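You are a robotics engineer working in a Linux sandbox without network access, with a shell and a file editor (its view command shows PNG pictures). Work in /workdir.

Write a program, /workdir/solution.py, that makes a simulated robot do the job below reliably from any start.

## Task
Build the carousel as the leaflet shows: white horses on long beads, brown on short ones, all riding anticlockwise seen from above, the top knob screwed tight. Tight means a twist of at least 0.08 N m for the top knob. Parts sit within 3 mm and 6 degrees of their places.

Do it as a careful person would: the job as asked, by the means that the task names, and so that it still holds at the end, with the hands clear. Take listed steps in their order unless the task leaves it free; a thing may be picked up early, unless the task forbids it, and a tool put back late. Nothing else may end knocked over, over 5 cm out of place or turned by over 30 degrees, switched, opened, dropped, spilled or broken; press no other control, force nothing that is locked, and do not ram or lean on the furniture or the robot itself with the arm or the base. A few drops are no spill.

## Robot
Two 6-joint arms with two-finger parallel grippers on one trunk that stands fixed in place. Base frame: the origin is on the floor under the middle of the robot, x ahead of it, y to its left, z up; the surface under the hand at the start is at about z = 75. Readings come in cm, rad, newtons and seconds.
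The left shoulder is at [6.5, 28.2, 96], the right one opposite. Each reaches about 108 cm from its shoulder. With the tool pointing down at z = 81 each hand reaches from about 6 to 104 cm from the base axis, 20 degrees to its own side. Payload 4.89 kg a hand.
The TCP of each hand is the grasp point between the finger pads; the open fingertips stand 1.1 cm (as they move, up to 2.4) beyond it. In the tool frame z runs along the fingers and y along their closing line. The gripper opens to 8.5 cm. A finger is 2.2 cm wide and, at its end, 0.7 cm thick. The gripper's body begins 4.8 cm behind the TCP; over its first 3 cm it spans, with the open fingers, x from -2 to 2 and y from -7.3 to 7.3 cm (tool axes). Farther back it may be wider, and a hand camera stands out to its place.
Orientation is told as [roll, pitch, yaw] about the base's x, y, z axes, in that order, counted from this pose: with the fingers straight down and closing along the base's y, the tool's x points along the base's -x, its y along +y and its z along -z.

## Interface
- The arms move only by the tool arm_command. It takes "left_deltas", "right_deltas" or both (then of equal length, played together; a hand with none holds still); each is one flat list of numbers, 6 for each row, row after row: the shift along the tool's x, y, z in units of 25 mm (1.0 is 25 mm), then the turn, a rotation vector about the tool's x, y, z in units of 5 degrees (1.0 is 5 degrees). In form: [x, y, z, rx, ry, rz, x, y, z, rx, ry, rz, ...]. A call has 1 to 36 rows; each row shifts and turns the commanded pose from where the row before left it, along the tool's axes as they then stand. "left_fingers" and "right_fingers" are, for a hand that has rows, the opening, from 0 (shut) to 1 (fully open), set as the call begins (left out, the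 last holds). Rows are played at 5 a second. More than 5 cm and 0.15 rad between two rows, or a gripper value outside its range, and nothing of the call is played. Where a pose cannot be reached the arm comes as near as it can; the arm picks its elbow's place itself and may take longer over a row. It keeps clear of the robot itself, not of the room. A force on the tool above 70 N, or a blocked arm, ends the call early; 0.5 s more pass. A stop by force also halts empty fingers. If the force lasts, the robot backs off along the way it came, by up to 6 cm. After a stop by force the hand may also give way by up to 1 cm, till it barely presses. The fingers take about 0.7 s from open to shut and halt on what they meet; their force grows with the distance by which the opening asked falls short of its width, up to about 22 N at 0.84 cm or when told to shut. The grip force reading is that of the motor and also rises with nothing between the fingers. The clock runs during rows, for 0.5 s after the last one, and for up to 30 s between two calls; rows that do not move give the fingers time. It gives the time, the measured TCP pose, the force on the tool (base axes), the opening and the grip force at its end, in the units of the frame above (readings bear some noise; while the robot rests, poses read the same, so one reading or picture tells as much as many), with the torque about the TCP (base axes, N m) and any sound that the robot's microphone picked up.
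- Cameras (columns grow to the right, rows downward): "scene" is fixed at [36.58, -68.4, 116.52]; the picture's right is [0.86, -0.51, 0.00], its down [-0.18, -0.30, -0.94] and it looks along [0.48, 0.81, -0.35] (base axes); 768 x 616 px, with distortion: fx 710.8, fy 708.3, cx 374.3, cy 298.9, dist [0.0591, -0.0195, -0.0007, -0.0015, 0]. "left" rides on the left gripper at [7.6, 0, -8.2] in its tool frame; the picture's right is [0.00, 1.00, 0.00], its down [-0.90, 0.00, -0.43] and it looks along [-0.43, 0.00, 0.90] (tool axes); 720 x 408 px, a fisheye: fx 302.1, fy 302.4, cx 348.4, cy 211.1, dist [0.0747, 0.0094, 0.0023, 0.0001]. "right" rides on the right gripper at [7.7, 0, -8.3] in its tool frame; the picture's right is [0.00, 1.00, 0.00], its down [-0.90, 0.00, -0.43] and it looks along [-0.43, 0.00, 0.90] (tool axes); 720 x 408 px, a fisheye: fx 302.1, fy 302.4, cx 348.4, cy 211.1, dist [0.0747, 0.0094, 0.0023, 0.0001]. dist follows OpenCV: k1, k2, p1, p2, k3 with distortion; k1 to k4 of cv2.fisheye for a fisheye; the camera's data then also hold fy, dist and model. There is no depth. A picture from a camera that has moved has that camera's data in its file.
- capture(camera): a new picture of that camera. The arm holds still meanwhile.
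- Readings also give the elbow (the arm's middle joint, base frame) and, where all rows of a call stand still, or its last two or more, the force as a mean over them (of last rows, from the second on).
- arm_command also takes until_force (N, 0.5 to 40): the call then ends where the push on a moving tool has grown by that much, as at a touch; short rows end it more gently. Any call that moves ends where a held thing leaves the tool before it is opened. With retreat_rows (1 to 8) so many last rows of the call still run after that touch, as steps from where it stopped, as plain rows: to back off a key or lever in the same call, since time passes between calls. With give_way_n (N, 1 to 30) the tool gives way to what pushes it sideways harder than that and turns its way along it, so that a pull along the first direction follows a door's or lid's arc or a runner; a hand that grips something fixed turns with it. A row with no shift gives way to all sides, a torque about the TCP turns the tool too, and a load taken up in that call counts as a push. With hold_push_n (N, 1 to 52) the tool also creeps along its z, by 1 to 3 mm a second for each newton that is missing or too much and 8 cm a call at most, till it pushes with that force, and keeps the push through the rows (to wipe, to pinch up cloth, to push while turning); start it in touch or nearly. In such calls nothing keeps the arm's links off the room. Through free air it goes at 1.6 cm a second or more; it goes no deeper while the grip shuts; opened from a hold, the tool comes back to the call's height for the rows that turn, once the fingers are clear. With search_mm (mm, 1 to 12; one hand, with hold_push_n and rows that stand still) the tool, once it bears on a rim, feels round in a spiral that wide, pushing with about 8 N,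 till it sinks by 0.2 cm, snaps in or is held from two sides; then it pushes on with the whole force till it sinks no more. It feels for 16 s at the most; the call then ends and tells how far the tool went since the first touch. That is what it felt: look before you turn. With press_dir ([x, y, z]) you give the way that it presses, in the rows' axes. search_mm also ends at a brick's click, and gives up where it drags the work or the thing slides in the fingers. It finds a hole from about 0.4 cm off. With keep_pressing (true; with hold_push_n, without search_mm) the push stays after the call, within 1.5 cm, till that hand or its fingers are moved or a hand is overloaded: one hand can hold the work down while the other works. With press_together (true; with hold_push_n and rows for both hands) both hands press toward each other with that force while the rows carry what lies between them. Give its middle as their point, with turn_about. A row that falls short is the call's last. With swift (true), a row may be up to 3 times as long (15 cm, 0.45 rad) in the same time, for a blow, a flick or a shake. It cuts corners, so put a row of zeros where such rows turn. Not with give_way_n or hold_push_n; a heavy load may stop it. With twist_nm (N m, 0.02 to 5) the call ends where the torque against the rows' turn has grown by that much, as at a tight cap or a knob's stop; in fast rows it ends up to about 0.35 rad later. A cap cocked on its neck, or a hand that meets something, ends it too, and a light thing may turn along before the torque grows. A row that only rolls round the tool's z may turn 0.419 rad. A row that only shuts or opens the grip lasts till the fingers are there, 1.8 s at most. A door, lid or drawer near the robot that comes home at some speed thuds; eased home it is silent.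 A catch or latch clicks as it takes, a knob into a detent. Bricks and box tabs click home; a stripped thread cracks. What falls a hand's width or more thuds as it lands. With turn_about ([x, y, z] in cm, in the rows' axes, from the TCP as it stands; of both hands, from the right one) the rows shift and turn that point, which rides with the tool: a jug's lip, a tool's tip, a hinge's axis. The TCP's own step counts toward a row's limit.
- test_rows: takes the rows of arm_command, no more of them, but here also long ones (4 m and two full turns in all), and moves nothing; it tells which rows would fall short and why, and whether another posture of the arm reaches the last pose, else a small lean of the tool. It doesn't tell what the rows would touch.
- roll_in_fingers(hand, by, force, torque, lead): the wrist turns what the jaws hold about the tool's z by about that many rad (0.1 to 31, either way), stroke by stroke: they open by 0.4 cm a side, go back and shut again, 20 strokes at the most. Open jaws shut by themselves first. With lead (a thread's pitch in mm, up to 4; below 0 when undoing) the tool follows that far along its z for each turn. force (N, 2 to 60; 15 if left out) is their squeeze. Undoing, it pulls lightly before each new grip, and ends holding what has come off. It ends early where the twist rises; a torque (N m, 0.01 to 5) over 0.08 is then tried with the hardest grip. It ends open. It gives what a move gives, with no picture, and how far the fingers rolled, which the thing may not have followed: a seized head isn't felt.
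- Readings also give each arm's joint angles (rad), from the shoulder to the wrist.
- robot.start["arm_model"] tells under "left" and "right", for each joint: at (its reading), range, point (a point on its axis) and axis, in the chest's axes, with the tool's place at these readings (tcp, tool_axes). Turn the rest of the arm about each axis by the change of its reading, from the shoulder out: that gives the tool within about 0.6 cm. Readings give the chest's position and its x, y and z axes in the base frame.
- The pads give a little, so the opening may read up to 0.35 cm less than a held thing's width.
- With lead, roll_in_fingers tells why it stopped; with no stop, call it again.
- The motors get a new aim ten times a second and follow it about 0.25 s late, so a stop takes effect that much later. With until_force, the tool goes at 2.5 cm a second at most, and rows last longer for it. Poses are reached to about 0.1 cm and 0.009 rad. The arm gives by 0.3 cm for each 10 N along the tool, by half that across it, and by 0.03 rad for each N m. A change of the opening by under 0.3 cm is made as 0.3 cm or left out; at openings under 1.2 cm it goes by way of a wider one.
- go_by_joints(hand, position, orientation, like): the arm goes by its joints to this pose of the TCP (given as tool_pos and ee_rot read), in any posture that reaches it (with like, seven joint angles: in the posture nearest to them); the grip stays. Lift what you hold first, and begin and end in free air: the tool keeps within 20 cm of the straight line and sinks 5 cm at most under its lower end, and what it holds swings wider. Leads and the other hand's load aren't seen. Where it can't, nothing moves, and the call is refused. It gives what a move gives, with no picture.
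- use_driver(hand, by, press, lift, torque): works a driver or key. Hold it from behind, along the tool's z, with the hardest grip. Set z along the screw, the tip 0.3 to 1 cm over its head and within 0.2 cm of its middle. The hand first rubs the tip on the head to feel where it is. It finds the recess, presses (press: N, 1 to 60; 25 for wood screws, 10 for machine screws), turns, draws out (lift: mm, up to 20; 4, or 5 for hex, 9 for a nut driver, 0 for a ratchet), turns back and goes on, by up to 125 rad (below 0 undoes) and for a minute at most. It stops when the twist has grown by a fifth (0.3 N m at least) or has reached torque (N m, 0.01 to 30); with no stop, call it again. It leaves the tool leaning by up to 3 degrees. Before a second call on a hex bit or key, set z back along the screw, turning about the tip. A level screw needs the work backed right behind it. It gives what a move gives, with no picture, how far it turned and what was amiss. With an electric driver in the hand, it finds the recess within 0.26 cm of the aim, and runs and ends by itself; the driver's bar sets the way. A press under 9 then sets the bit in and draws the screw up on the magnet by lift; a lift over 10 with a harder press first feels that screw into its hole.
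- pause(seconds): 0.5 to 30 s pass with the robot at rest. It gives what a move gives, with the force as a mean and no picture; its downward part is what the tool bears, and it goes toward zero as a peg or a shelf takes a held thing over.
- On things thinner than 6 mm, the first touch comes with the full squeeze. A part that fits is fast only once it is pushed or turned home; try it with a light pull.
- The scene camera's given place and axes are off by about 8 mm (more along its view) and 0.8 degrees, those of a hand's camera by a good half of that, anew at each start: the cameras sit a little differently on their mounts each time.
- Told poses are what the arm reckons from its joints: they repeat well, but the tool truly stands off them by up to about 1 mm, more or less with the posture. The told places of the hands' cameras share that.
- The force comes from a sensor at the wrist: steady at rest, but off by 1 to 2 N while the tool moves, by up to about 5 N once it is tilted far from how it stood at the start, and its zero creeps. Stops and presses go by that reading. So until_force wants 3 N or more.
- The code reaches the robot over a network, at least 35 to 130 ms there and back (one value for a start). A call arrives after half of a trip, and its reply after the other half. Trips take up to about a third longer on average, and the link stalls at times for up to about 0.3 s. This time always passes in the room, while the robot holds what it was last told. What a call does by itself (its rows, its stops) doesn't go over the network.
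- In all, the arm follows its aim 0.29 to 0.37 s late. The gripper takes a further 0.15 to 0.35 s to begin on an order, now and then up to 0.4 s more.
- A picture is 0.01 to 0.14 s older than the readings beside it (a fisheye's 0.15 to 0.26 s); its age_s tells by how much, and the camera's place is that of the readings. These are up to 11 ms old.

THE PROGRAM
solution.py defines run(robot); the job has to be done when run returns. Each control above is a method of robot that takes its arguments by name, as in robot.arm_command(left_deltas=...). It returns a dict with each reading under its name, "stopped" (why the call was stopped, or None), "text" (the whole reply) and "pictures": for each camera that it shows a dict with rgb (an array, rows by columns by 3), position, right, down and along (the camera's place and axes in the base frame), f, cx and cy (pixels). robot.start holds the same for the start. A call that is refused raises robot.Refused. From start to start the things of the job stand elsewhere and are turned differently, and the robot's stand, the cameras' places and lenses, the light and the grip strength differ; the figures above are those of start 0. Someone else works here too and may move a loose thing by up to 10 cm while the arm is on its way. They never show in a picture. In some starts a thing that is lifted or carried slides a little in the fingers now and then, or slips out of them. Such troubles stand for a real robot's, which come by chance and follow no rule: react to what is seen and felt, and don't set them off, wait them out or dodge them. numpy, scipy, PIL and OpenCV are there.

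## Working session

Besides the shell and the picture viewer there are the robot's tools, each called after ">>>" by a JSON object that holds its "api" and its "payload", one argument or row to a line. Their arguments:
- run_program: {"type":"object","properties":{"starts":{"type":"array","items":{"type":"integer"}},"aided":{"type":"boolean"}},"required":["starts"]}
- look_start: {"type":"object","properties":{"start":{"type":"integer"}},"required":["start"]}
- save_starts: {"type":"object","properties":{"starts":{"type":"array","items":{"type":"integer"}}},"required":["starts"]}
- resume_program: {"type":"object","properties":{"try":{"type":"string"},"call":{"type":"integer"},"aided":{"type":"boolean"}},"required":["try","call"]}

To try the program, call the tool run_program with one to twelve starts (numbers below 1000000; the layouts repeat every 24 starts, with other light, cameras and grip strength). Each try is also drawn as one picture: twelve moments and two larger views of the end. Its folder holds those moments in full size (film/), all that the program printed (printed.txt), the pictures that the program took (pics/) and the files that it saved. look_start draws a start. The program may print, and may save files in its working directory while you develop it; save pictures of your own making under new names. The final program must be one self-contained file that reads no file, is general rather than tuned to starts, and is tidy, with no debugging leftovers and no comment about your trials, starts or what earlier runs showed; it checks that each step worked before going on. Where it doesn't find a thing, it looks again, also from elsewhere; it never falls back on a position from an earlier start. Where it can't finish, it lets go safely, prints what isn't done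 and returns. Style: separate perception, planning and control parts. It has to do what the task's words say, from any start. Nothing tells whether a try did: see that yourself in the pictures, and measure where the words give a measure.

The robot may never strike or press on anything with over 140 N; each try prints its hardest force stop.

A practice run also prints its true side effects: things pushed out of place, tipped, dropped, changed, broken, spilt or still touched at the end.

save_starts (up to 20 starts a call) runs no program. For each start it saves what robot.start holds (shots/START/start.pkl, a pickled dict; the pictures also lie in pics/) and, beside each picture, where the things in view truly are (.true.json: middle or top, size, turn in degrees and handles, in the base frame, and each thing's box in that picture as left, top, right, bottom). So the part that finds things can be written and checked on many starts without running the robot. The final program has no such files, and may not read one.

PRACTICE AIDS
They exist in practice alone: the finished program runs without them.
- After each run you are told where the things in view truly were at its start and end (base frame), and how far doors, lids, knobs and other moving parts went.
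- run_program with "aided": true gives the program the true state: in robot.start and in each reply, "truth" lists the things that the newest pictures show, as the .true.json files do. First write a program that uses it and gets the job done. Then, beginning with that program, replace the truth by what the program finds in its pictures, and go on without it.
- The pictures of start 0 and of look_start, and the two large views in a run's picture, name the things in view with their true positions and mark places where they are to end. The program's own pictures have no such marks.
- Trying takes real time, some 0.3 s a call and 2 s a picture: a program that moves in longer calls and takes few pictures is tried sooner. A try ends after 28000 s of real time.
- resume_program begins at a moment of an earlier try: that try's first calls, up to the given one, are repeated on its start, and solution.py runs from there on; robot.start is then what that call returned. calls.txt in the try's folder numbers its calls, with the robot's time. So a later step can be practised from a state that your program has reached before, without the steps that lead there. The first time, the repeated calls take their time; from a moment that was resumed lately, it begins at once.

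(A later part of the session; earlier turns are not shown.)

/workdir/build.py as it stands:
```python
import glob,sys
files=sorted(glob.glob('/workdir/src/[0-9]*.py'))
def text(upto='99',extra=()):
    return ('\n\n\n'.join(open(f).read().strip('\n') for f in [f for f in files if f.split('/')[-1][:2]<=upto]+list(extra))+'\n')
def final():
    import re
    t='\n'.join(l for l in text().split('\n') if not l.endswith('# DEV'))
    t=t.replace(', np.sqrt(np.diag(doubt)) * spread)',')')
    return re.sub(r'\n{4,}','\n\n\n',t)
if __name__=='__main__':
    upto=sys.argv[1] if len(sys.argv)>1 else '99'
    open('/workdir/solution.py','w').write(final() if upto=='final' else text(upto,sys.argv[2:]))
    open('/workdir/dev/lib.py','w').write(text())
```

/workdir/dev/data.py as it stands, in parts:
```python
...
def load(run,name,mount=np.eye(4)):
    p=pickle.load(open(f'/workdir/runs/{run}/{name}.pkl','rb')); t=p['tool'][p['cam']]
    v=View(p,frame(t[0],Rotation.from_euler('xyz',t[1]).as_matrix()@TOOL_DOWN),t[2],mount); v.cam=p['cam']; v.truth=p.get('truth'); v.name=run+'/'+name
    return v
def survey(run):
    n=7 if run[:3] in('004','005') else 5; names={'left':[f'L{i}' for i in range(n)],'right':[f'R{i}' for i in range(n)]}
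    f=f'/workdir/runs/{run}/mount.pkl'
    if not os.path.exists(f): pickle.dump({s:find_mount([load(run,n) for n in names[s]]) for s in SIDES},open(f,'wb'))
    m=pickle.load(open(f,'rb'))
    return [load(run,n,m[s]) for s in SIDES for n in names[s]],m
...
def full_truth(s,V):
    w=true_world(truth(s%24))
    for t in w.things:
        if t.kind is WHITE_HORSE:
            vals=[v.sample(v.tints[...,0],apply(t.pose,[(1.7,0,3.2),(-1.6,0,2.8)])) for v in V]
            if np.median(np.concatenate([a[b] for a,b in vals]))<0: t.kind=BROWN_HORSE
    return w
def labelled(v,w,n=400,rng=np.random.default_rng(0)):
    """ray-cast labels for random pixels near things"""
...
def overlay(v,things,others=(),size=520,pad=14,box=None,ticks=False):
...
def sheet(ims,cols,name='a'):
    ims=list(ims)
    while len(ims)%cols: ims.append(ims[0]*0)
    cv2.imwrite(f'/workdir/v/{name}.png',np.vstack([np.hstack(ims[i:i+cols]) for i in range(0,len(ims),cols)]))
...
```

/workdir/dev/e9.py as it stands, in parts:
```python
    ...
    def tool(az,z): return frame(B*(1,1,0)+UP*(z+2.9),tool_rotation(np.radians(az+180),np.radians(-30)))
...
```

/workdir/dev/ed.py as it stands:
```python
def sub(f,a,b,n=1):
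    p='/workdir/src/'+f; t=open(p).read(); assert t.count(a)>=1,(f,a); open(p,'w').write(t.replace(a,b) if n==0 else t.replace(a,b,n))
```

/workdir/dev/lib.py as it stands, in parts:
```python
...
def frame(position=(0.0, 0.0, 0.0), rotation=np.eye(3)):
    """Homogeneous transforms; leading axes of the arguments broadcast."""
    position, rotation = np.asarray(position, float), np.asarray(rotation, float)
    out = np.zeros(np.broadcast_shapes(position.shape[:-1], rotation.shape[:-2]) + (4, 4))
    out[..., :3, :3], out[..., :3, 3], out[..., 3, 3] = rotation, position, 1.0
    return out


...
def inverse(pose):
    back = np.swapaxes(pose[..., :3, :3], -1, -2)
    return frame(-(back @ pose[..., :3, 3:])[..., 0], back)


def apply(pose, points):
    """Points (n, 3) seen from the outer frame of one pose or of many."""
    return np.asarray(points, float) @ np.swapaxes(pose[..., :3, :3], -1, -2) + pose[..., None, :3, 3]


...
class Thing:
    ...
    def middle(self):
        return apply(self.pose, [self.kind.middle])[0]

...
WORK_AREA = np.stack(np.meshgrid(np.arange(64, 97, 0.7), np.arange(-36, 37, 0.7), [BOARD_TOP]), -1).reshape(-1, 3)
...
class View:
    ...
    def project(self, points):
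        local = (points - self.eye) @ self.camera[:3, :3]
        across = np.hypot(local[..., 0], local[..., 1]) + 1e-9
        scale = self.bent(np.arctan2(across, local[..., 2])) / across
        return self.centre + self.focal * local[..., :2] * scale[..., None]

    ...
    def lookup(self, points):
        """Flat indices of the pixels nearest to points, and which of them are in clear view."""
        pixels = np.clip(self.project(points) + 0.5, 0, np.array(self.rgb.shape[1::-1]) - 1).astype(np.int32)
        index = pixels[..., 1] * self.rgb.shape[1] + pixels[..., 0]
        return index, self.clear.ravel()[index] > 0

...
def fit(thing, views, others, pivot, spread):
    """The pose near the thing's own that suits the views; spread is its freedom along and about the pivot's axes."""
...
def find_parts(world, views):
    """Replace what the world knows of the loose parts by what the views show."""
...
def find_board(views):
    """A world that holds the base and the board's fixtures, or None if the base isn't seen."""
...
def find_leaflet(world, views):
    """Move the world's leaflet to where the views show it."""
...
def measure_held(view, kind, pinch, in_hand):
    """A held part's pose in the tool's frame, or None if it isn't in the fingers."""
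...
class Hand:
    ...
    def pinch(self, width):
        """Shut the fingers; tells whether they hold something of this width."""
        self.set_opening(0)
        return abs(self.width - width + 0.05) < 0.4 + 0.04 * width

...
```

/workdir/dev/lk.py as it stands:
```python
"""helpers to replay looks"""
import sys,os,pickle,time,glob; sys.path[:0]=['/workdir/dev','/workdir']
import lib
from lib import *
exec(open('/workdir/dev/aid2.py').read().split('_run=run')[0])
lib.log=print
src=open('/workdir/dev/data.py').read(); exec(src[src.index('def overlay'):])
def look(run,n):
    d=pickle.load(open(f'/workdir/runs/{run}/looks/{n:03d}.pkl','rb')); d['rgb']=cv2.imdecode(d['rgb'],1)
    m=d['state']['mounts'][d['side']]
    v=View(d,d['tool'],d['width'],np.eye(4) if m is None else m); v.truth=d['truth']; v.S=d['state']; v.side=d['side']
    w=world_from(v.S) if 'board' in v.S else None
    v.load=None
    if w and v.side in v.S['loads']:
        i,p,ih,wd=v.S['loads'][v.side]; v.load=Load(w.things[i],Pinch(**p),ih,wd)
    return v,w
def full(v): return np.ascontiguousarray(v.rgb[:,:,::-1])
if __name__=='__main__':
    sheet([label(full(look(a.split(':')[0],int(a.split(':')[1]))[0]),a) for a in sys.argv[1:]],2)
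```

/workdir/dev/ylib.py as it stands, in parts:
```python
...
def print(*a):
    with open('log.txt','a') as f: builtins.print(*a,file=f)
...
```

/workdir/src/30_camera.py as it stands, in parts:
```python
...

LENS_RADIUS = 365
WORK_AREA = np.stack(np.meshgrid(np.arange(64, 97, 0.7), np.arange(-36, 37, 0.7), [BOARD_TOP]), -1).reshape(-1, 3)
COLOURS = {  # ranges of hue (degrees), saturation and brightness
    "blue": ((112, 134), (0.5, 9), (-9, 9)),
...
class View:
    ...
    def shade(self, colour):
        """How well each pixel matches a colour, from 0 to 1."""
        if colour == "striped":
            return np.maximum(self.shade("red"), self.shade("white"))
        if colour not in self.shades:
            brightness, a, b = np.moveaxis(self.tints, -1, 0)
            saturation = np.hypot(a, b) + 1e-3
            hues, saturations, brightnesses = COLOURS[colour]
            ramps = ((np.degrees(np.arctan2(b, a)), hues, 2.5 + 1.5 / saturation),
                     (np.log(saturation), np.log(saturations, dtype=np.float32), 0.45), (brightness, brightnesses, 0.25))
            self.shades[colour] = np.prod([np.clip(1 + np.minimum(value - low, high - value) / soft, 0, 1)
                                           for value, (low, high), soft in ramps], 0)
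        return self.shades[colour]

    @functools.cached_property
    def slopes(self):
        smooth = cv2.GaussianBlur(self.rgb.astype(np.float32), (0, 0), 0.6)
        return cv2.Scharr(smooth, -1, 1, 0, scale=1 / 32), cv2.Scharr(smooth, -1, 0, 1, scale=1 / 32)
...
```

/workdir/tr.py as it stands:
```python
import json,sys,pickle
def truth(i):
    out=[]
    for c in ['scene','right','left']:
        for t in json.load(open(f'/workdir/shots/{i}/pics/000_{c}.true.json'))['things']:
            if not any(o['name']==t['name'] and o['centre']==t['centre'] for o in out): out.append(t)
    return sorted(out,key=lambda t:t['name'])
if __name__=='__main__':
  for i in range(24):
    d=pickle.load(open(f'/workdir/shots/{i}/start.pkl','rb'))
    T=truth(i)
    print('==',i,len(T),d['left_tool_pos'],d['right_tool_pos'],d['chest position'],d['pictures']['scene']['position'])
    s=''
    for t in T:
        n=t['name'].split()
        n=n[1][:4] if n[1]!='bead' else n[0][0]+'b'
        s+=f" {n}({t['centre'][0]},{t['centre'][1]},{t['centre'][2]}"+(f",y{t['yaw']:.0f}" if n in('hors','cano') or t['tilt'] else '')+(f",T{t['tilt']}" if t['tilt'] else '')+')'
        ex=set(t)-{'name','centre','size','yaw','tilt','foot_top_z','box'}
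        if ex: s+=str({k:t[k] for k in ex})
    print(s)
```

View /workdir/v/a.png

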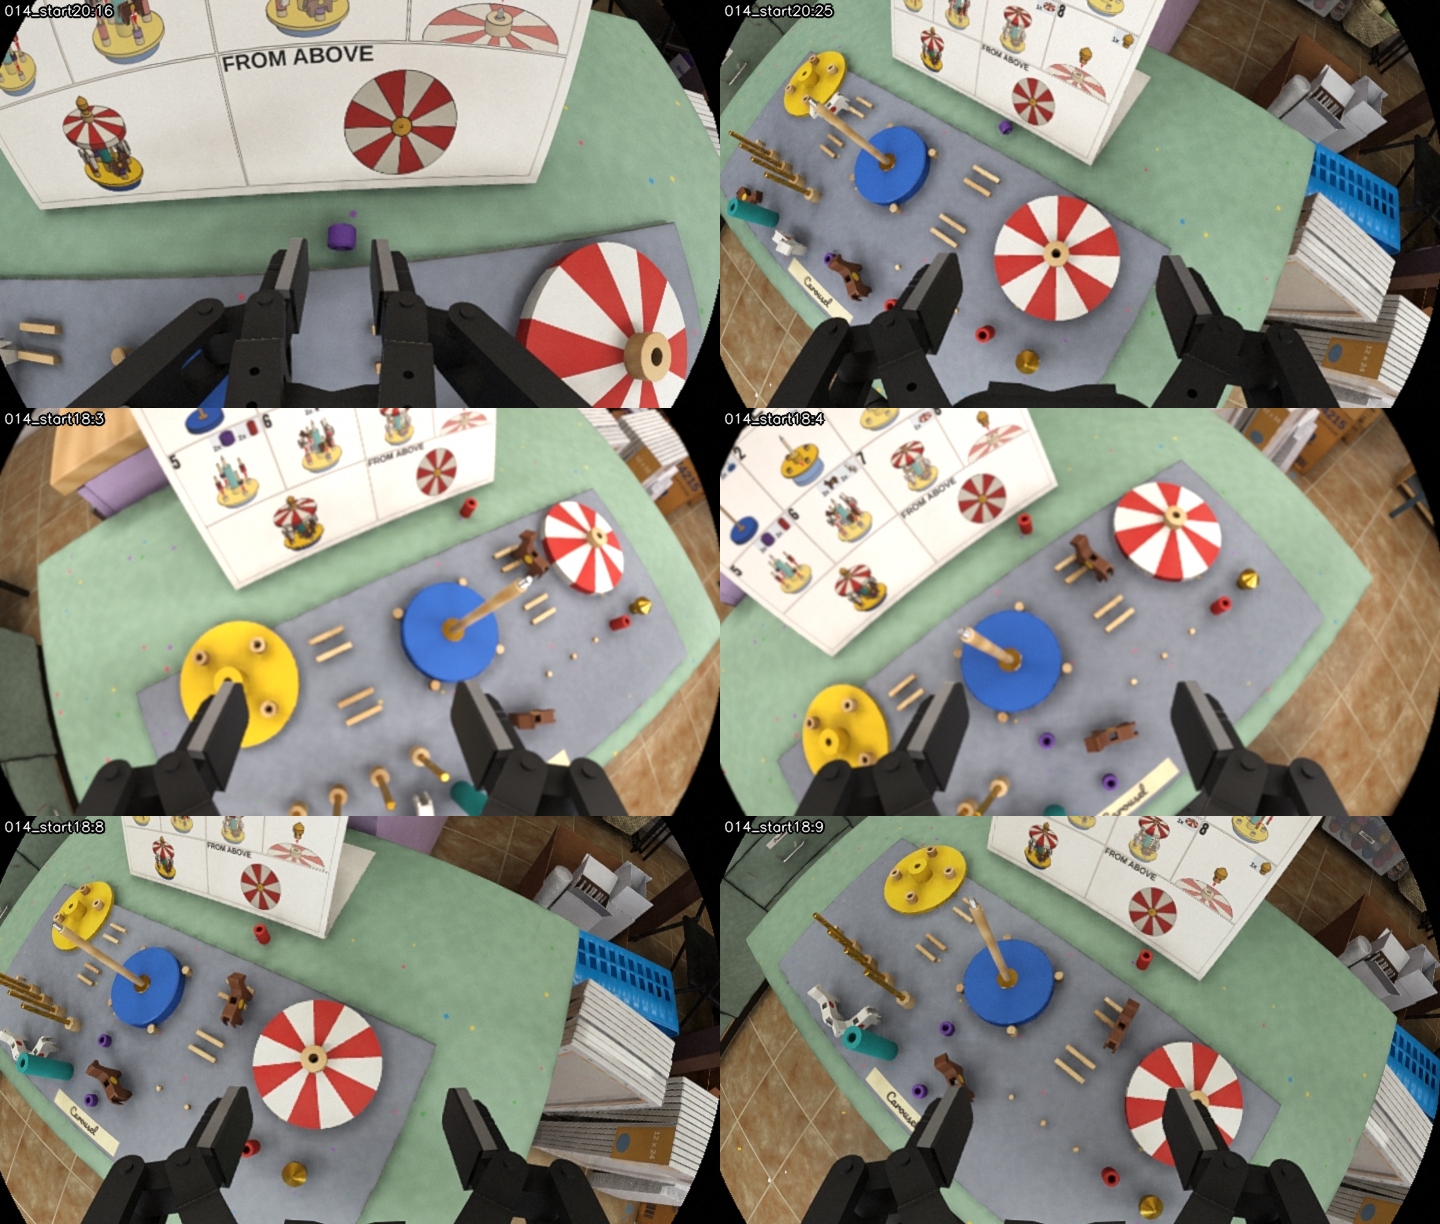

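```bash
cd /workdir; grep "cand white" runs/014_start18/log.txt; cat dev/t1.py; sed -n '/def overlay/,$p' dev/data.py
```

```text
   cand white horse 0.23 0.22 456.0 [68.47  8.96 76.66] 0.09
   cand white horse 0.22 0.17 487.5 [67.91  5.53 76.45] 0.08
   cand white horse 0.21 0.21 403.0 [68.36 14.07 76.43] 0.1
   cand white horse 0.2 0.53 425.0 [70.08 28.71 78.71] 1.0
   cand white horse 0.26 0.22 492.0 [68.45  5.03 76.59] 0.1
   cand white horse 0.26 0.22 420.5 [68.4  14.13 76.57] 0.14
   cand white horse 0.25 0.22 432.0 [68.45  9.67 76.67] 0.12
   cand white horse 0.24 0.55 428.0 [70.11 28.72 78.7 ] 1.0
from lk import *
for run in sys.argv[1:]:
  V=[look(run,n)[0] for n in range(10)]
  m=look(run,12)[0].S['mounts']
  for v in V: v.camera=v.told@m[v.side]
  lib.log=lambda *a:None
  t=time.time(); w=find_board(V); find_leaflet(w,V); find_parts(w,V)
  print(run,w.centre,len([t for t in w.things if t.loose]),time.time()-t)
def overlay(v,things,others=(),size=520,pad=14,box=None,ticks=False):
    tr=[trace(v,t,[o for o in others if o is not t and np.linalg.norm(o.middle-t.middle)>.5],np.eye(4),np.ones(6)*.01,False) for t in things]; tr=[t for t in tr if t]
    P=np.vstack([t.pixels for t in tr]) if tr else v.project(np.array([t.middle for t in things]))
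    c=(P.min(0)+P.max(0))/2; h=(P.max(0)-P.min(0)).max()/2+pad
    if box is not None: c,h=np.array(box[:2],float),box[2]
    k=size/(2*h); M=np.array([[k,0,size/2-k*c[0]],[0,k,size/2-k*c[1]]])
    im=cv2.warpAffine(v.rgb[:,:,::-1],M,(size,size),flags=cv2.INTER_CUBIC)
    for t in tr:
        for p,n,o,off,w in zip(t.pixels,t.normals,t.outer,t.offsets,t.weights):
            q=M@np.r_[p,1]; good=(w*(np.abs(off)<1.3)).max()>(.3 if o else .12)
            cv2.circle(im,tuple(int(x*8) for x in q),10,((0,255,0) if good else (0,0,255)) if o else ((255,255,0) if good else (255,0,255)),-1,cv2.LINE_AA,3)
    return im
def sheet(ims,cols,name='a'):
    ims=list(ims)
    while len(ims)%cols: ims.append(ims[0]*0)
    cv2.imwrite(f'/workdir/v/{name}.png',np.vstack([np.hstack(ims[i:i+cols]) for i in range(0,len(ims),cols)]))
def label(im,s):
    for i,l in enumerate(s.split('\n')):
        cv2.putText(im,l,(4,15+15*i),0,.45,(0,0,0),3,cv2.LINE_AA); cv2.putText(im,l,(4,15+15*i),0,.45,(255,255,255),1,cv2.LINE_AA)
    return im
def diff(a,b,kind):
    r=np.degrees(rotation_vector(a[:3,:3]@b[:3,:3].T))
    return 10*(apply(a,[kind.middle])[0]-apply(b,[kind.middle])[0]),r
```

```bash
cd /workdir/dev; python lk.py 014_start18:0 014_start18:1 014_start18:2 014_start13:14 014_start13:15 014_start7:18; ls -la ../v/a.png
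```

```text
-rw-r--r-- 1 agent agent 2529847 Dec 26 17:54 ../v/a.png
```

View /workdir/v/a.png

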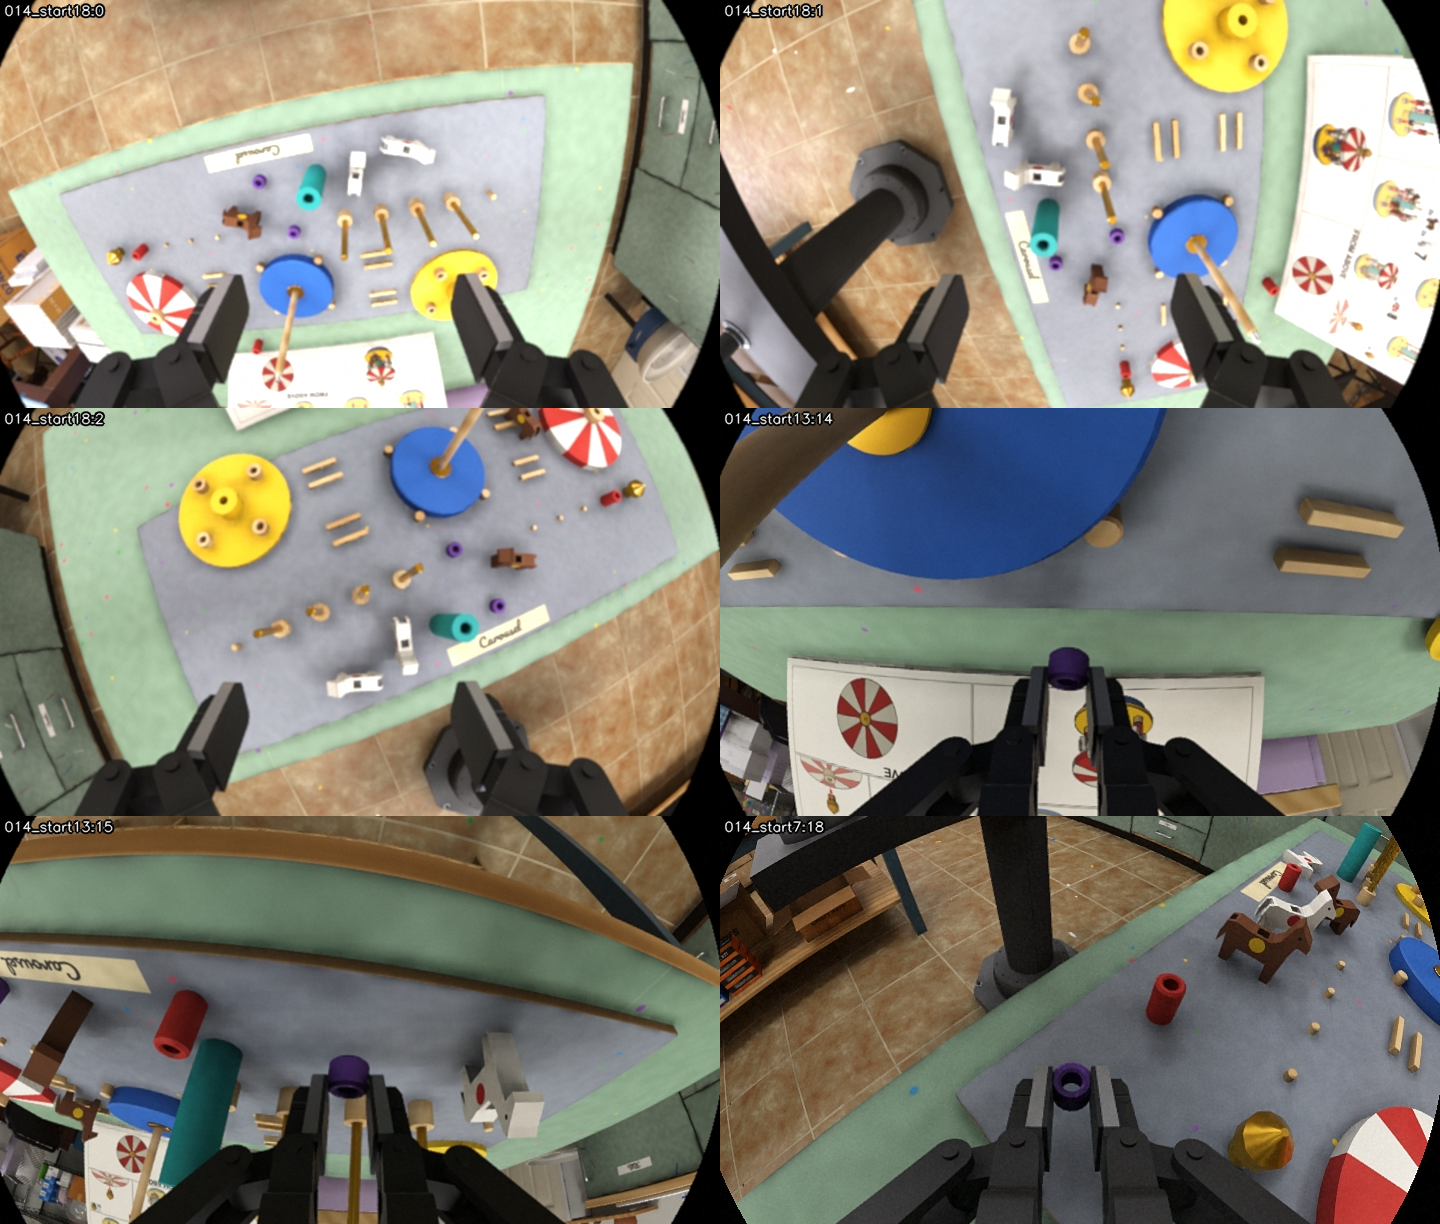

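```bash
cd /workdir/dev; cat data.py | head -60; ls ../shots | wc -l; ls -d ../runs/01[2-4]*
```

```text
import sys,os,pickle,time,glob; sys.path[:0]=['/workdir/dev','/workdir']
from lib import *
import lib
exec(open('/workdir/dev/aid.py').read())
lib.log=lambda *a:None
def _sample(v,im,p):
    i,ok=v.lookup(p); return im.reshape(-1,*im.shape[2:])[i],ok
View.sample=_sample
from tr import truth
def load(run,name,mount=np.eye(4)):
    p=pickle.load(open(f'/workdir/runs/{run}/{name}.pkl','rb')); t=p['tool'][p['cam']]
    v=View(p,frame(t[0],Rotation.from_euler('xyz',t[1]).as_matrix()@TOOL_DOWN),t[2],mount); v.cam=p['cam']; v.truth=p.get('truth'); v.name=run+'/'+name
    return v
def survey(run):
    n=7 if run[:3] in('004','005') else 5; names={'left':[f'L{i}' for i in range(n)],'right':[f'R{i}' for i in range(n)]}
    f=f'/workdir/runs/{run}/mount.pkl'
    if not os.path.exists(f): pickle.dump({s:find_mount([load(run,n) for n in names[s]]) for s in SIDES},open(f,'wb'))
    m=pickle.load(open(f,'rb'))
    return [load(run,n,m[s]) for s in SIDES for n in names[s]],m
def loadm(run,name,m):
    v=load(run,name); v.camera=v.told@m[v.cam]; return v
def full_truth(s,V):
    w=true_world(truth(s%24))
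    for t in w.things:
        if t.kind is WHITE_HORSE:
            vals=[v.sample(v.tints[...,0],apply(t.pose,[(1.7,0,3.2),(-1.6,0,2.8)])) for v in V]
            if np.median(np.concatenate([a[b] for a,b in vals]))<0: t.kind=BROWN_HORSE
    return w
def labelled(v,w,n=400,rng=np.random.default_rng(0)):
    """ray-cast labels for random pixels near things"""
    out=[]
    for t in w.things:
        if t.kind in (LEAFLET,PEG) or (t.loose and not t.upright) or getattr(t,'t',{}).get('tilt',0)>4: continue
        pts=apply(t.pose,rng.uniform(t.kind.low-1,t.kind.high+1,(n,3)))
        val,ok=v.sample(v.tints,pts); pts=pts[ok]; val=val[ok]
        if len(pts)<10: continue
        d=unit(pts-v.eye); ts=np.arange(2,np.linalg.norm(pts-v.eye,axis=1).max()+6,.12); P=v.eye+d[:,None]*ts[:,None]
        first=np.full(len(pts),1e9); lab=np.array(['?']*len(pts),'U8'); close=np.zeros(len(pts),int); deep=np.zeros(len(pts),bool)
        for o in w.things:
            m=np.linalg.norm(P-o.middle,axis=2)<o.kind.radius+.5
            if not m.any(): continue
            L=apply(inverse(o.pose),P[m]); cols={}
            for s in o.kind.solids:
                D=np.full(m.shape,9.); D[m]=s.distance(L); cols[s.colour]=np.minimum(cols.get(s.colour,9),D)
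            for c,D in cols.items():
                close+=D.min(1)<(.3 if o.upright and o.kind is not LEAFLET else 2.5); hit=np.where((D<0).any(1),(D<0).argmax(1),1e9); b=hit<first
                first[b]=hit[b]; lab[b]=(c if o.kind not in(KNOB,) else 'knob') if o.upright and o.kind is not LEAFLET else '?'; deep[b]=D.min(1)[b]<-.17
        g=v.eye+d*((75.5-v.eye[2])/d[:,2])[:,None]; off=w.off_board(g); loc=g-w.centre
        lab[(close==0)&(off<-.7)]='board'; lab[(close==0)&(off>.9)&(g[:,0]>w.centre[0]-26)&(d[:,2]<0)]='table'
        lab[(lab=='board')&(loc[:,0]<-20.5)&(abs(loc[:,1])<8)]='label'
        k=(lab!='?')&(deep|(close==0))
        out+=list(zip(lab[k],val[k]))
    return out
def overlay(v,things,others=(),size=520,pad=14,box=None,ticks=False):
    tr=[trace(v,t,[o for o in others if o is not t and np.linalg.norm(o.middle-t.middle)>.5],np.eye(4),np.ones(6)*.01,False) for t in things]; tr=[t for t in tr if t]
    P=np.vstack([t.pixels for t in tr]) if tr else v.project(np.array([t.middle for t in things]))
    c=(P.min(0)+P.max(0))/2; h=(P.max(0)-P.min(0)).max()/2+pad
    if box is not None: c,h=np.array(box[:2],float),box[2]
    k=size/(2*h); M=np.array([[k,0,size/2-k*c[0]],[0,k,size/2-k*c[1]]])
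    im=cv2.warpAffine(v.rgb[:,:,::-1],M,(size,size),flags=cv2.INTER_CUBIC)
24
../runs/012_start25
../runs/012_start31
../runs/012_start35
../runs/012_start38
../runs/012_start42
../runs/012_start43
../runs/012_start44
../runs/012_start46
../runs/013_start12
../runs/013_start15
../runs/013_start3
../runs/013_start6
../runs/014_start11
../runs/014_start13
../runs/014_start18
../runs/014_start2
../runs/014_start20
../runs/014_start22
../runs/014_start7
../runs/014_start8
```

```bash
cd /workdir/dev; cat > sv.py <<'E'
"""survey views of any run"""
from data import *
import lk
def views_of(run):
    if run[:3]<='012': return survey(run)[0]
    V=[lk.look(run,n)[0] for n in range(10)]
    m=pickle.load(open(sorted(glob.glob(f'/workdir/runs/{run}/state_*.pkl'))[0],'rb'))['mounts']
    for v in V: v.camera=v.told@m[v.side]
    return V
lib.log=lambda *a:None
RUNS=[os.path.basename(r) for r in sorted(glob.glob('/workdir/runs/*')) if os.path.basename(r)[:3]>='012']
E
cat > w1.py <<'E'
from sv import *
for run in RUNS:
    V=views_of(run); s=int(run.split('start')[1]); w=full_truth(s,V); out=run
    for half in (V[:5],V[5:]):
        L=sum((labelled(v,w,150) for v in half[:3]),[])
        W=np.array([x for l,x in L if l=='white']); lab=np.array([x for l,x in L if l=='label'])
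        b=np.median(np.concatenate([v.rgb.reshape(-1,3)[v.lookup(WORK_AREA)[0][v.lookup(WORK_AREA)[1]]] for v in half]),0)
        if len(W)>5:
            sat=np.hypot(W[:,1],W[:,2]); hue=np.degrees(np.arctan2(W[:,2],W[:,1]))
            out+=' | board %s br %s sat %s hue %s'%(b.astype(int),np.percentile(W[:,0],[10,90]).round(2),np.percentile(sat,[10,50,90]).round(2),np.percentile(hue,[10,50,90]).astype(int))
    print(out,flush=True)
E
OMP_NUM_THREADS=1 python w1.py
```

```text
012_start25 | board [150 148 153] br [-0.22  0.41] sat [0.09 0.16 0.21] hue [-86 -69 -65] | board [129 129 131] br [0.1  0.46] sat [0.1  0.15 0.18] hue [-77 -69 -64]
012_start31 | board [120 119 118] br [-0.17  0.5 ] sat [0.12 0.18 0.24] hue [-73 -65 -55] | board [120 116 111] br [-0.06  0.65] sat [0.1  0.13 0.21] hue [-82 -72 -66]
012_start35 | board [122 110 105] br [-0.14  0.47] sat [0.11 0.13 0.15] hue [-72 -69 -66] | board [152 150 147] br [0.04 0.46] sat [0.08 0.13 0.16] hue [-93 -68 -63]
012_start38 | board [124 122 118] br [0.02 0.47] sat [0.1  0.14 0.18] hue [-69 -66 -63] | board [116 116 116] br [-0.08  0.6 ] sat [0.09 0.12 0.19] hue [-69 -67 -61]
012_start42 | board [147 147 145] br [0.12 0.48] sat [0.09 0.12 0.15] hue [-75 -69 -65] | board [136 139 142] br [-0.15  0.48] sat [0.11 0.13 0.16] hue [-72 -69 -66]
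012_start43 | board [116 117 118] br [-0.19  0.41] sat [0.11 0.14 0.17] hue [-71 -67 -61] | board [122 124 125] br [0.03 0.54] sat [0.12 0.16 0.19] hue [-69 -67 -65]
012_start44 | board [136 136 141] br [-0.12  0.48] sat [0.11 0.14 0.18] hue [-72 -69 -65] | board [199 190 193] br [-0.02  0.24] sat [0.04 0.12 0.25] hue [-131  -93  -69]
012_start46 | board [110 108 111] br [-0.27  0.39] sat [0.14 0.16 0.22] hue [-72 -66 -57] | board [138 135 137] br [-0.12  0.5 ] sat [0.11 0.15 0.18] hue [-81 -70 -65]
013_start12 | board [177 158 156] br [-0.27  0.37] sat [0.09 0.12 0.15] hue [-159  -72  -65] | board [141 142 146] br [-0.15  0.4 ] sat [0.11 0.14 0.2 ] hue [-75 -71 -60]
013_start15 | board [150 149 156] br [-0.27  0.39] sat [0.11 0.13 0.15] hue [-74 -68 -58] | board [172 170 178] br [-0.04  0.33] sat [0.08 0.13 0.17] hue [-86 -69 -65]
013_start3 | board [155 158 156] br [-0.12  0.39] sat [0.06 0.12 0.15] hue [-72 -69 -64] | board [131 137 137] br [0.04 0.4 ] sat [0.11 0.13 0.15] hue [-75 -70 -65]
013_start6 | board [139 143 150] br [-0.46  0.48] sat [0.12 0.16 0.19] hue [-73 -68 -62] | board [111 116 124] br [-0.19  0.55] sat [0.15 0.17 0.21] hue [-68 -67 -61]
014_start11 | board [144 148 158] br [-0.02  0.41] sat [0.12 0.13 0.15] hue [-69 -67 -66] | board [126 127 132] br [-0.12  0.42] sat [0.12 0.14 0.18] hue [-70 -68 -58]
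014_start13 | board [126 128 133] br [-0.17  0.48] sat [0.12 0.14 0.18] hue [-71 -67 -66] | board [132 129 129] br [-0.02  0.36] sat [0.13 0.15 0.17] hue [-77 -70 -66]
014_start18 | board [179 178 180] br [0.01 0.38] sat [0.04 0.05 0.15] hue [-87 -84 -67] | board [146 146 148] br [-0.22  0.35] sat [0.07 0.1  0.15] hue [-75 -70 -59]
014_start2 | board [121 117 118] br [-0.39  0.49] sat [0.11 0.13 0.15] hue [-79 -73 -68] | board [133 133 138] br [0.02 0.44] sat [0.11 0.14 0.19] hue [-72 -68 -57]
014_start20 | board [146 142 147] br [-0.18  0.48] sat [0.11 0.14 0.18] hue [-75 -69 -66] | board [128 130 136] br [-0.08  0.41] sat [0.14 0.16 0.18] hue [-72 -69 -66]
014_start22 | board [155 166 176] br [-0.29  0.36] sat [0.13 0.15 0.18] hue [-71 -65 -56] | board [137 146 159] br [-0.05  0.41] sat [0.14 0.16 0.18] hue [-69 -66 -63]
014_start7 | board [ 96 101 104] br [-0.26  0.41] sat [0.14 0.16 0.25] hue [-68 -65 -51] | board [115 118 119] br [-0.16  0.53] sat [0.14 0.15 0.19] hue [-69 -66 -61]
014_start8 | board [113 107 106] br [-0.15  0.5 ] sat [0.15 0.19 0.24] hue [-71 -65 -55] | board [128 124 120] br [0.08 0.61] sat [0.08 0.16 0.2 ] hue [-89 -69 -65]
```

```bash
cd /workdir/dev; python - <<'E'
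from ed import sub
sub('30_camera.py','''                                           for value, (low, high), soft in ramps], 0)
        return self.shades[colour]
''','''                                           for value, (low, high), soft in ramps], 0)
            if colour == "white":
                glare = np.clip((self.rgb.mean(2, dtype=np.float32) - GLARE) / 14, 0, 1)
                self.shades[colour] = np.maximum(self.shades[colour], glare)
        return self.shades[colour]
''')
sub('30_camera.py','''LENS_RADIUS = 365
''','''LENS_RADIUS = 365
GLARE = 226                 # from this pixel value on, white things lose their tint
''')
E
cd ..; python build.py 99 dev/aid2.py; cd dev; cat > t3.py <<'E'
from sv import *
import re
def check(run):
    V=views_of(run); s=int(run.split('start')[1]); T=full_truth(s,V); L=[]
    lib.log=lambda *a:L.append(a)
    t=time.time(); w=find_board(V); find_leaflet(w,V); find_parts(w,V); dt=time.time()-t
    bad=[]; worst=0
    for t in T.things:
        if t.loose:
            c=[np.linalg.norm(o.middle-t.middle) for o in w.things if o.loose and (o.kind is t.kind or not t.upright and 'horse' in o.kind.name and 'horse' in t.kind.name)]
            if not c or min(c)>.6: bad.append((t.kind.name,t.middle.round(1),min(c,default=0)))
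    sup={}
    for a in L:
        if a[0]=='   cand' and any(np.linalg.norm(o.middle-a[5])<.01 for o in w.things): sup[a[1]]=min(sup.get(a[1],(9,9)),(a[3],a[2]))
    false=max([(a[3],a[1]) for a in L if a[0]=='   cand' and not any(np.linalg.norm(o.middle-a[5])<1.5 for o in w.things if o.loose)],default=None)
    print(run,'%.0fs'%dt,len([t for t in w.things if t.loose]),bad,' '.join('%s %.2f/%.2f'%(k[:2]+k.split()[-1][0],*v) for k,v in sup.items()),'false',false,flush=True)
if __name__=='__main__':
    k=int(sys.argv[1])
    for run in (sys.argv[2:] or RUNS[k::2]): check(run)
E
(OMP_NUM_THREADS=1 python t3.py 0 > /tmp/a.txt 2>&1 &); OMP_NUM_THREADS=1 python t3.py 1; sleep 15; cat /tmp/a.txt
```

```text
012_start31 14s 16 [] ded 0.84/0.28 cac 0.82/0.26 coc 0.92/0.52 pop 0.79/0.45 whh 0.71/0.44 brh 0.73/0.52 knk 0.77/0.55 lob 0.77/0.60 shb 0.79/0.55 false None
012_start38 16s 16 [] ded 0.77/0.24 cac 0.80/0.25 coc 0.92/0.61 pop 0.68/0.47 whh 0.77/0.50 brh 0.70/0.50 knk 0.61/0.47 lob 0.69/0.48 shb 0.71/0.54 false (0.31, 'knob')
012_start43 13s 16 [] ded 0.84/0.26 cac 0.83/0.22 coc 0.88/0.57 pop 0.81/0.42 whh 0.69/0.54 brh 0.70/0.53 knk 0.79/0.54 lob 0.82/0.62 shb 0.72/0.62 false None
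012_start46 12s 16 [] ded 0.77/0.26 cac 0.77/0.26 coc 0.82/0.51 pop 0.80/0.32 whh 0.74/0.45 brh 0.72/0.47 knk 0.79/0.62 lob 0.78/0.59 shb 0.73/0.70 false None
013_start15 21s 16 [] ded 0.78/0.24 cac 0.70/0.26 coc 0.93/0.60 pop 0.79/0.33 whh 0.62/0.52 brh 0.71/0.46 knk 0.71/0.60 lob 0.74/0.57 shb 0.71/0.66 false (0.34, 'white horse')
013_start6 14s 16 [] ded 0.79/0.24 cac 0.82/0.23 coc 0.96/0.62 pop 0.83/0.34 whh 0.72/0.54 brh 0.79/0.45 knk 0.77/0.55 lob 0.84/0.66 shb 0.71/0.70 false None
014_start13 17s 16 [] ded 0.75/0.23 cac 0.72/0.25 coc 0.88/0.61 pop 0.79/0.39 whh 0.66/0.49 brh 0.68/0.52 knk 0.68/0.62 lob 0.64/0.59 shb 0.62/0.05 false (0.13, 'pole')
014_start2 13s 16 [] ded 0.78/0.27 cac 0.77/0.25 coc 0.85/0.60 pop 0.71/0.28 whh 0.69/0.48 brh 0.71/0.47 knk 0.72/0.52 lob 0.85/0.63 shb 0.67/0.63 false (0.23, 'pole')
014_start22 12s 16 [] ded 0.83/0.25 cac 0.77/0.25 coc 0.84/0.50 pop 0.74/0.27 whh 0.75/0.45 brh 0.73/0.51 knk 0.76/0.59 lob 0.77/0.57 shb 0.72/0.70 false (0.22, 'pole')
014_start8 14s 16 [] ded 0.82/0.27 cac 0.81/0.23 coc 0.94/0.61 pop 0.70/0.44 whh 0.73/0.48 brh 0.69/0.36 knk 0.67/0.52 lob 0.75/0.64 shb 0.71/0.62 false (0.18, 'pole')
012_start25 15s 16 [] ded 0.84/0.26 cac 0.73/0.25 coc 0.85/0.55 pop 0.70/0.38 whh 0.66/0.50 brh 0.65/0.55 knk 0.67/0.51 lob 0.71/0.61 shb 0.55/0.48 false None
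012_start35 13s 16 [] ded 0.81/0.26 cac 0.77/0.23 coc 0.94/0.59 pop 0.76/0.47 whh 0.76/0.54 brh 0.70/0.53 knk 0.76/0.54 lob 0.82/0.62 shb 0.71/0.66 false None
012_start42 13s 16 [] ded 0.81/0.24 cac 0.82/0.26 coc 0.92/0.63 pop 0.73/0.35 whh 0.76/0.45 brh 0.71/0.50 knk 0.75/0.55 lob 0.79/0.56 shb 0.65/0.68 false None
012_start44 22s 16 [] ded 0.71/0.15 cac 0.71/0.26 coc 0.78/0.61 pop 0.64/0.26 whh 0.63/0.51 brh 0.61/0.22 knk 0.74/0.46 lob 0.80/0.61 shb 0.64/0.38 false (0.21, 'brown horse')
013_start12 15s 16 [] ded 0.78/0.20 cac 0.73/0.22 coc 0.92/0.52 pop 0.69/0.30 whh 0.68/0.47 brh 0.72/0.53 knk 0.76/0.41 lob 0.79/0.33 shb 0.65/0.65 false None
013_start3 14s 16 [] ded 0.85/0.25 cac 0.78/0.23 coc 0.91/0.57 pop 0.78/0.29 whh 0.74/0.53 brh 0.70/0.51 knk 0.72/0.50 lob 0.71/0.61 shb 0.65/0.61 false (0.14, 'pole')
014_start11 15s 16 [] ded 0.83/0.26 cac 0.72/0.24 coc 0.88/0.59 pop 0.70/0.38 whh 0.71/0.58 brh 0.67/0.54 knk 0.76/0.53 lob 0.78/0.63 shb 0.69/0.64 false (0.22, 'pole')
014_start18 16s 16 [] ded 0.80/0.21 cac 0.81/0.26 coc 0.93/0.61 pop 0.74/0.32 whh 0.65/0.40 brh 0.72/0.51 knk 0.71/0.45 lob 0.83/0.54 shb 0.65/0.62 false (0.24, 'white horse')
014_start20 15s 16 [] ded 0.73/0.24 cac 0.80/0.26 coc 0.94/0.63 pop 0.84/0.33 whh 0.73/0.53 brh 0.69/0.52 knk 0.76/0.49 lob 0.86/0.65 shb 0.72/0.45 false (0.21, 'pole')
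014_start7 16s 16 [] ded 0.83/0.28 cac 0.71/0.23 coc 0.79/0.51 pop 0.58/0.40 whh 0.67/0.39 brh 0.70/0.48 knk 0.69/0.57 lob 0.70/0.56 shb 0.66/0.49 false (0.21, 'pole')
```

```bash
cd /workdir/dev; cat > o1.py <<'E'
from lk import *
ims=[]
for run,n in [('014_start13',14),('014_start7',17),('014_start7',18)]:
    v,w=look(run,n); L=v.load; k=L.thing.kind
    t0=Thing(k,v.tool@L.in_hand); print('prior',t0.middle, [t for t in v.truth if 'short' in t['name']])
    pivot=frame(apply(t0.pose,[L.pinch.centre])[0],v.tool[:3,:3]); turn=np.clip(0.008*k.radius,.012,.035)
    r=fit(t0,[v],[],pivot,np.array([.15,.08,.15,turn,turn,turn])); t1=Thing(k,r.pose); print(t1.middle,r)
    ih=measure_held(v,k,L.pinch,L.in_hand); t2=Thing(k,v.tool@ih); print(t2.middle, apply(inverse(v.tool),[t0.middle,t1.middle,t2.middle]))
    c=v.project(t0.middle)
    ims+=[overlay(v,[t],box=(c[0],c[1],45),size=450) for t in (t0,t1,t2)]
sheet(ims,3)
E
python o1.py
```

```text
prior [100.81   7.91  78.33] [{'name': 'short bead', 'centre': [101.0, 7.9, 78.4], 'size': [1.8, 1.8, 1.4], 'yaw': -145.0, 'tilt': 0, 'foot_top_z': [77.6, 79.1]}, {'name': 'short bead', 'centre': [69.7, -1.0, 76.6], 'size': [1.8, 1.8, 1.4], 'yaw': -42.0, 'tilt': 0, 'foot_top_z': [75.9, 77.3]}]
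[100.9    7.94  78.45] [sup 0.53 n 74]
   held short bead [sup 0.53 n 74] [0.09 0.03 0.13] [0.12 0.33 0.  ]
   slid? [sup 0.71 n 80] [ 0.82 -0.05 -0.32] [-0.53 -0.05  0.12]
[101.63   7.86  78.01] [[0.91 0.02 2.48]
 [0.77 0.05 2.41]
 [0.35 0.04 3.16]]
prior [ 97.32 -17.13  78.48] [{'name': 'short bead', 'centre': [97.0, -17.2, 78.5], 'size': [1.8, 1.8, 1.4], 'yaw': 96.0, 'tilt': 90, 'foot_top_z': [77.3, 79.6]}, {'name': 'short bead', 'centre': [89.3, 4.9, 76.6], 'size': [1.8, 1.8, 1.4], 'yaw': 155.0, 'tilt': 0, 'foot_top_z': [75.9, 77.3]}]
[ 97.4  -17.16  78.57] [sup 0.75 n 55]
   held short bead [sup 0.75 n 55] [ 0.04  0.08 -0.08] [-0.97  0.07 -0.  ]
[ 97.4  -17.16  78.57] [[-0.41 -0.    2.54]
 [-0.53 -0.04  2.51]
 [-0.53 -0.04  2.51]]
prior [ 65.99 -41.31  78.58] [{'name': 'short bead', 'centre': [65.9, -41.2, 78.9], 'size': [1.8, 1.8, 1.4], 'yaw': 25.0, 'tilt': 179, 'foot_top_z': [78.2, 79.6]}, {'name': 'short bead', 'centre': [89.3, 4.9, 76.6], 'size': [1.8, 1.8, 1.4], 'yaw': 155.0, 'tilt': 0, 'foot_top_z': [75.9, 77.3]}]
[ 65.98 -41.19  78.54] [sup 0.58 n 54]
   held short bead [sup 0.58 n 54] [-0.08 -0.09 -0.04] [ 0.04 -0.14 -0.01]
   slid? [sup 0.72 n 46] [-0.09 -0.7  -0.14] [-25.69   0.76  -0.22]
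[ 65.76 -40.99  78.37] [[-0.53 -0.04  2.51]
 [-0.52  0.03  2.61]
 [-0.51  0.03  2.95]]
```

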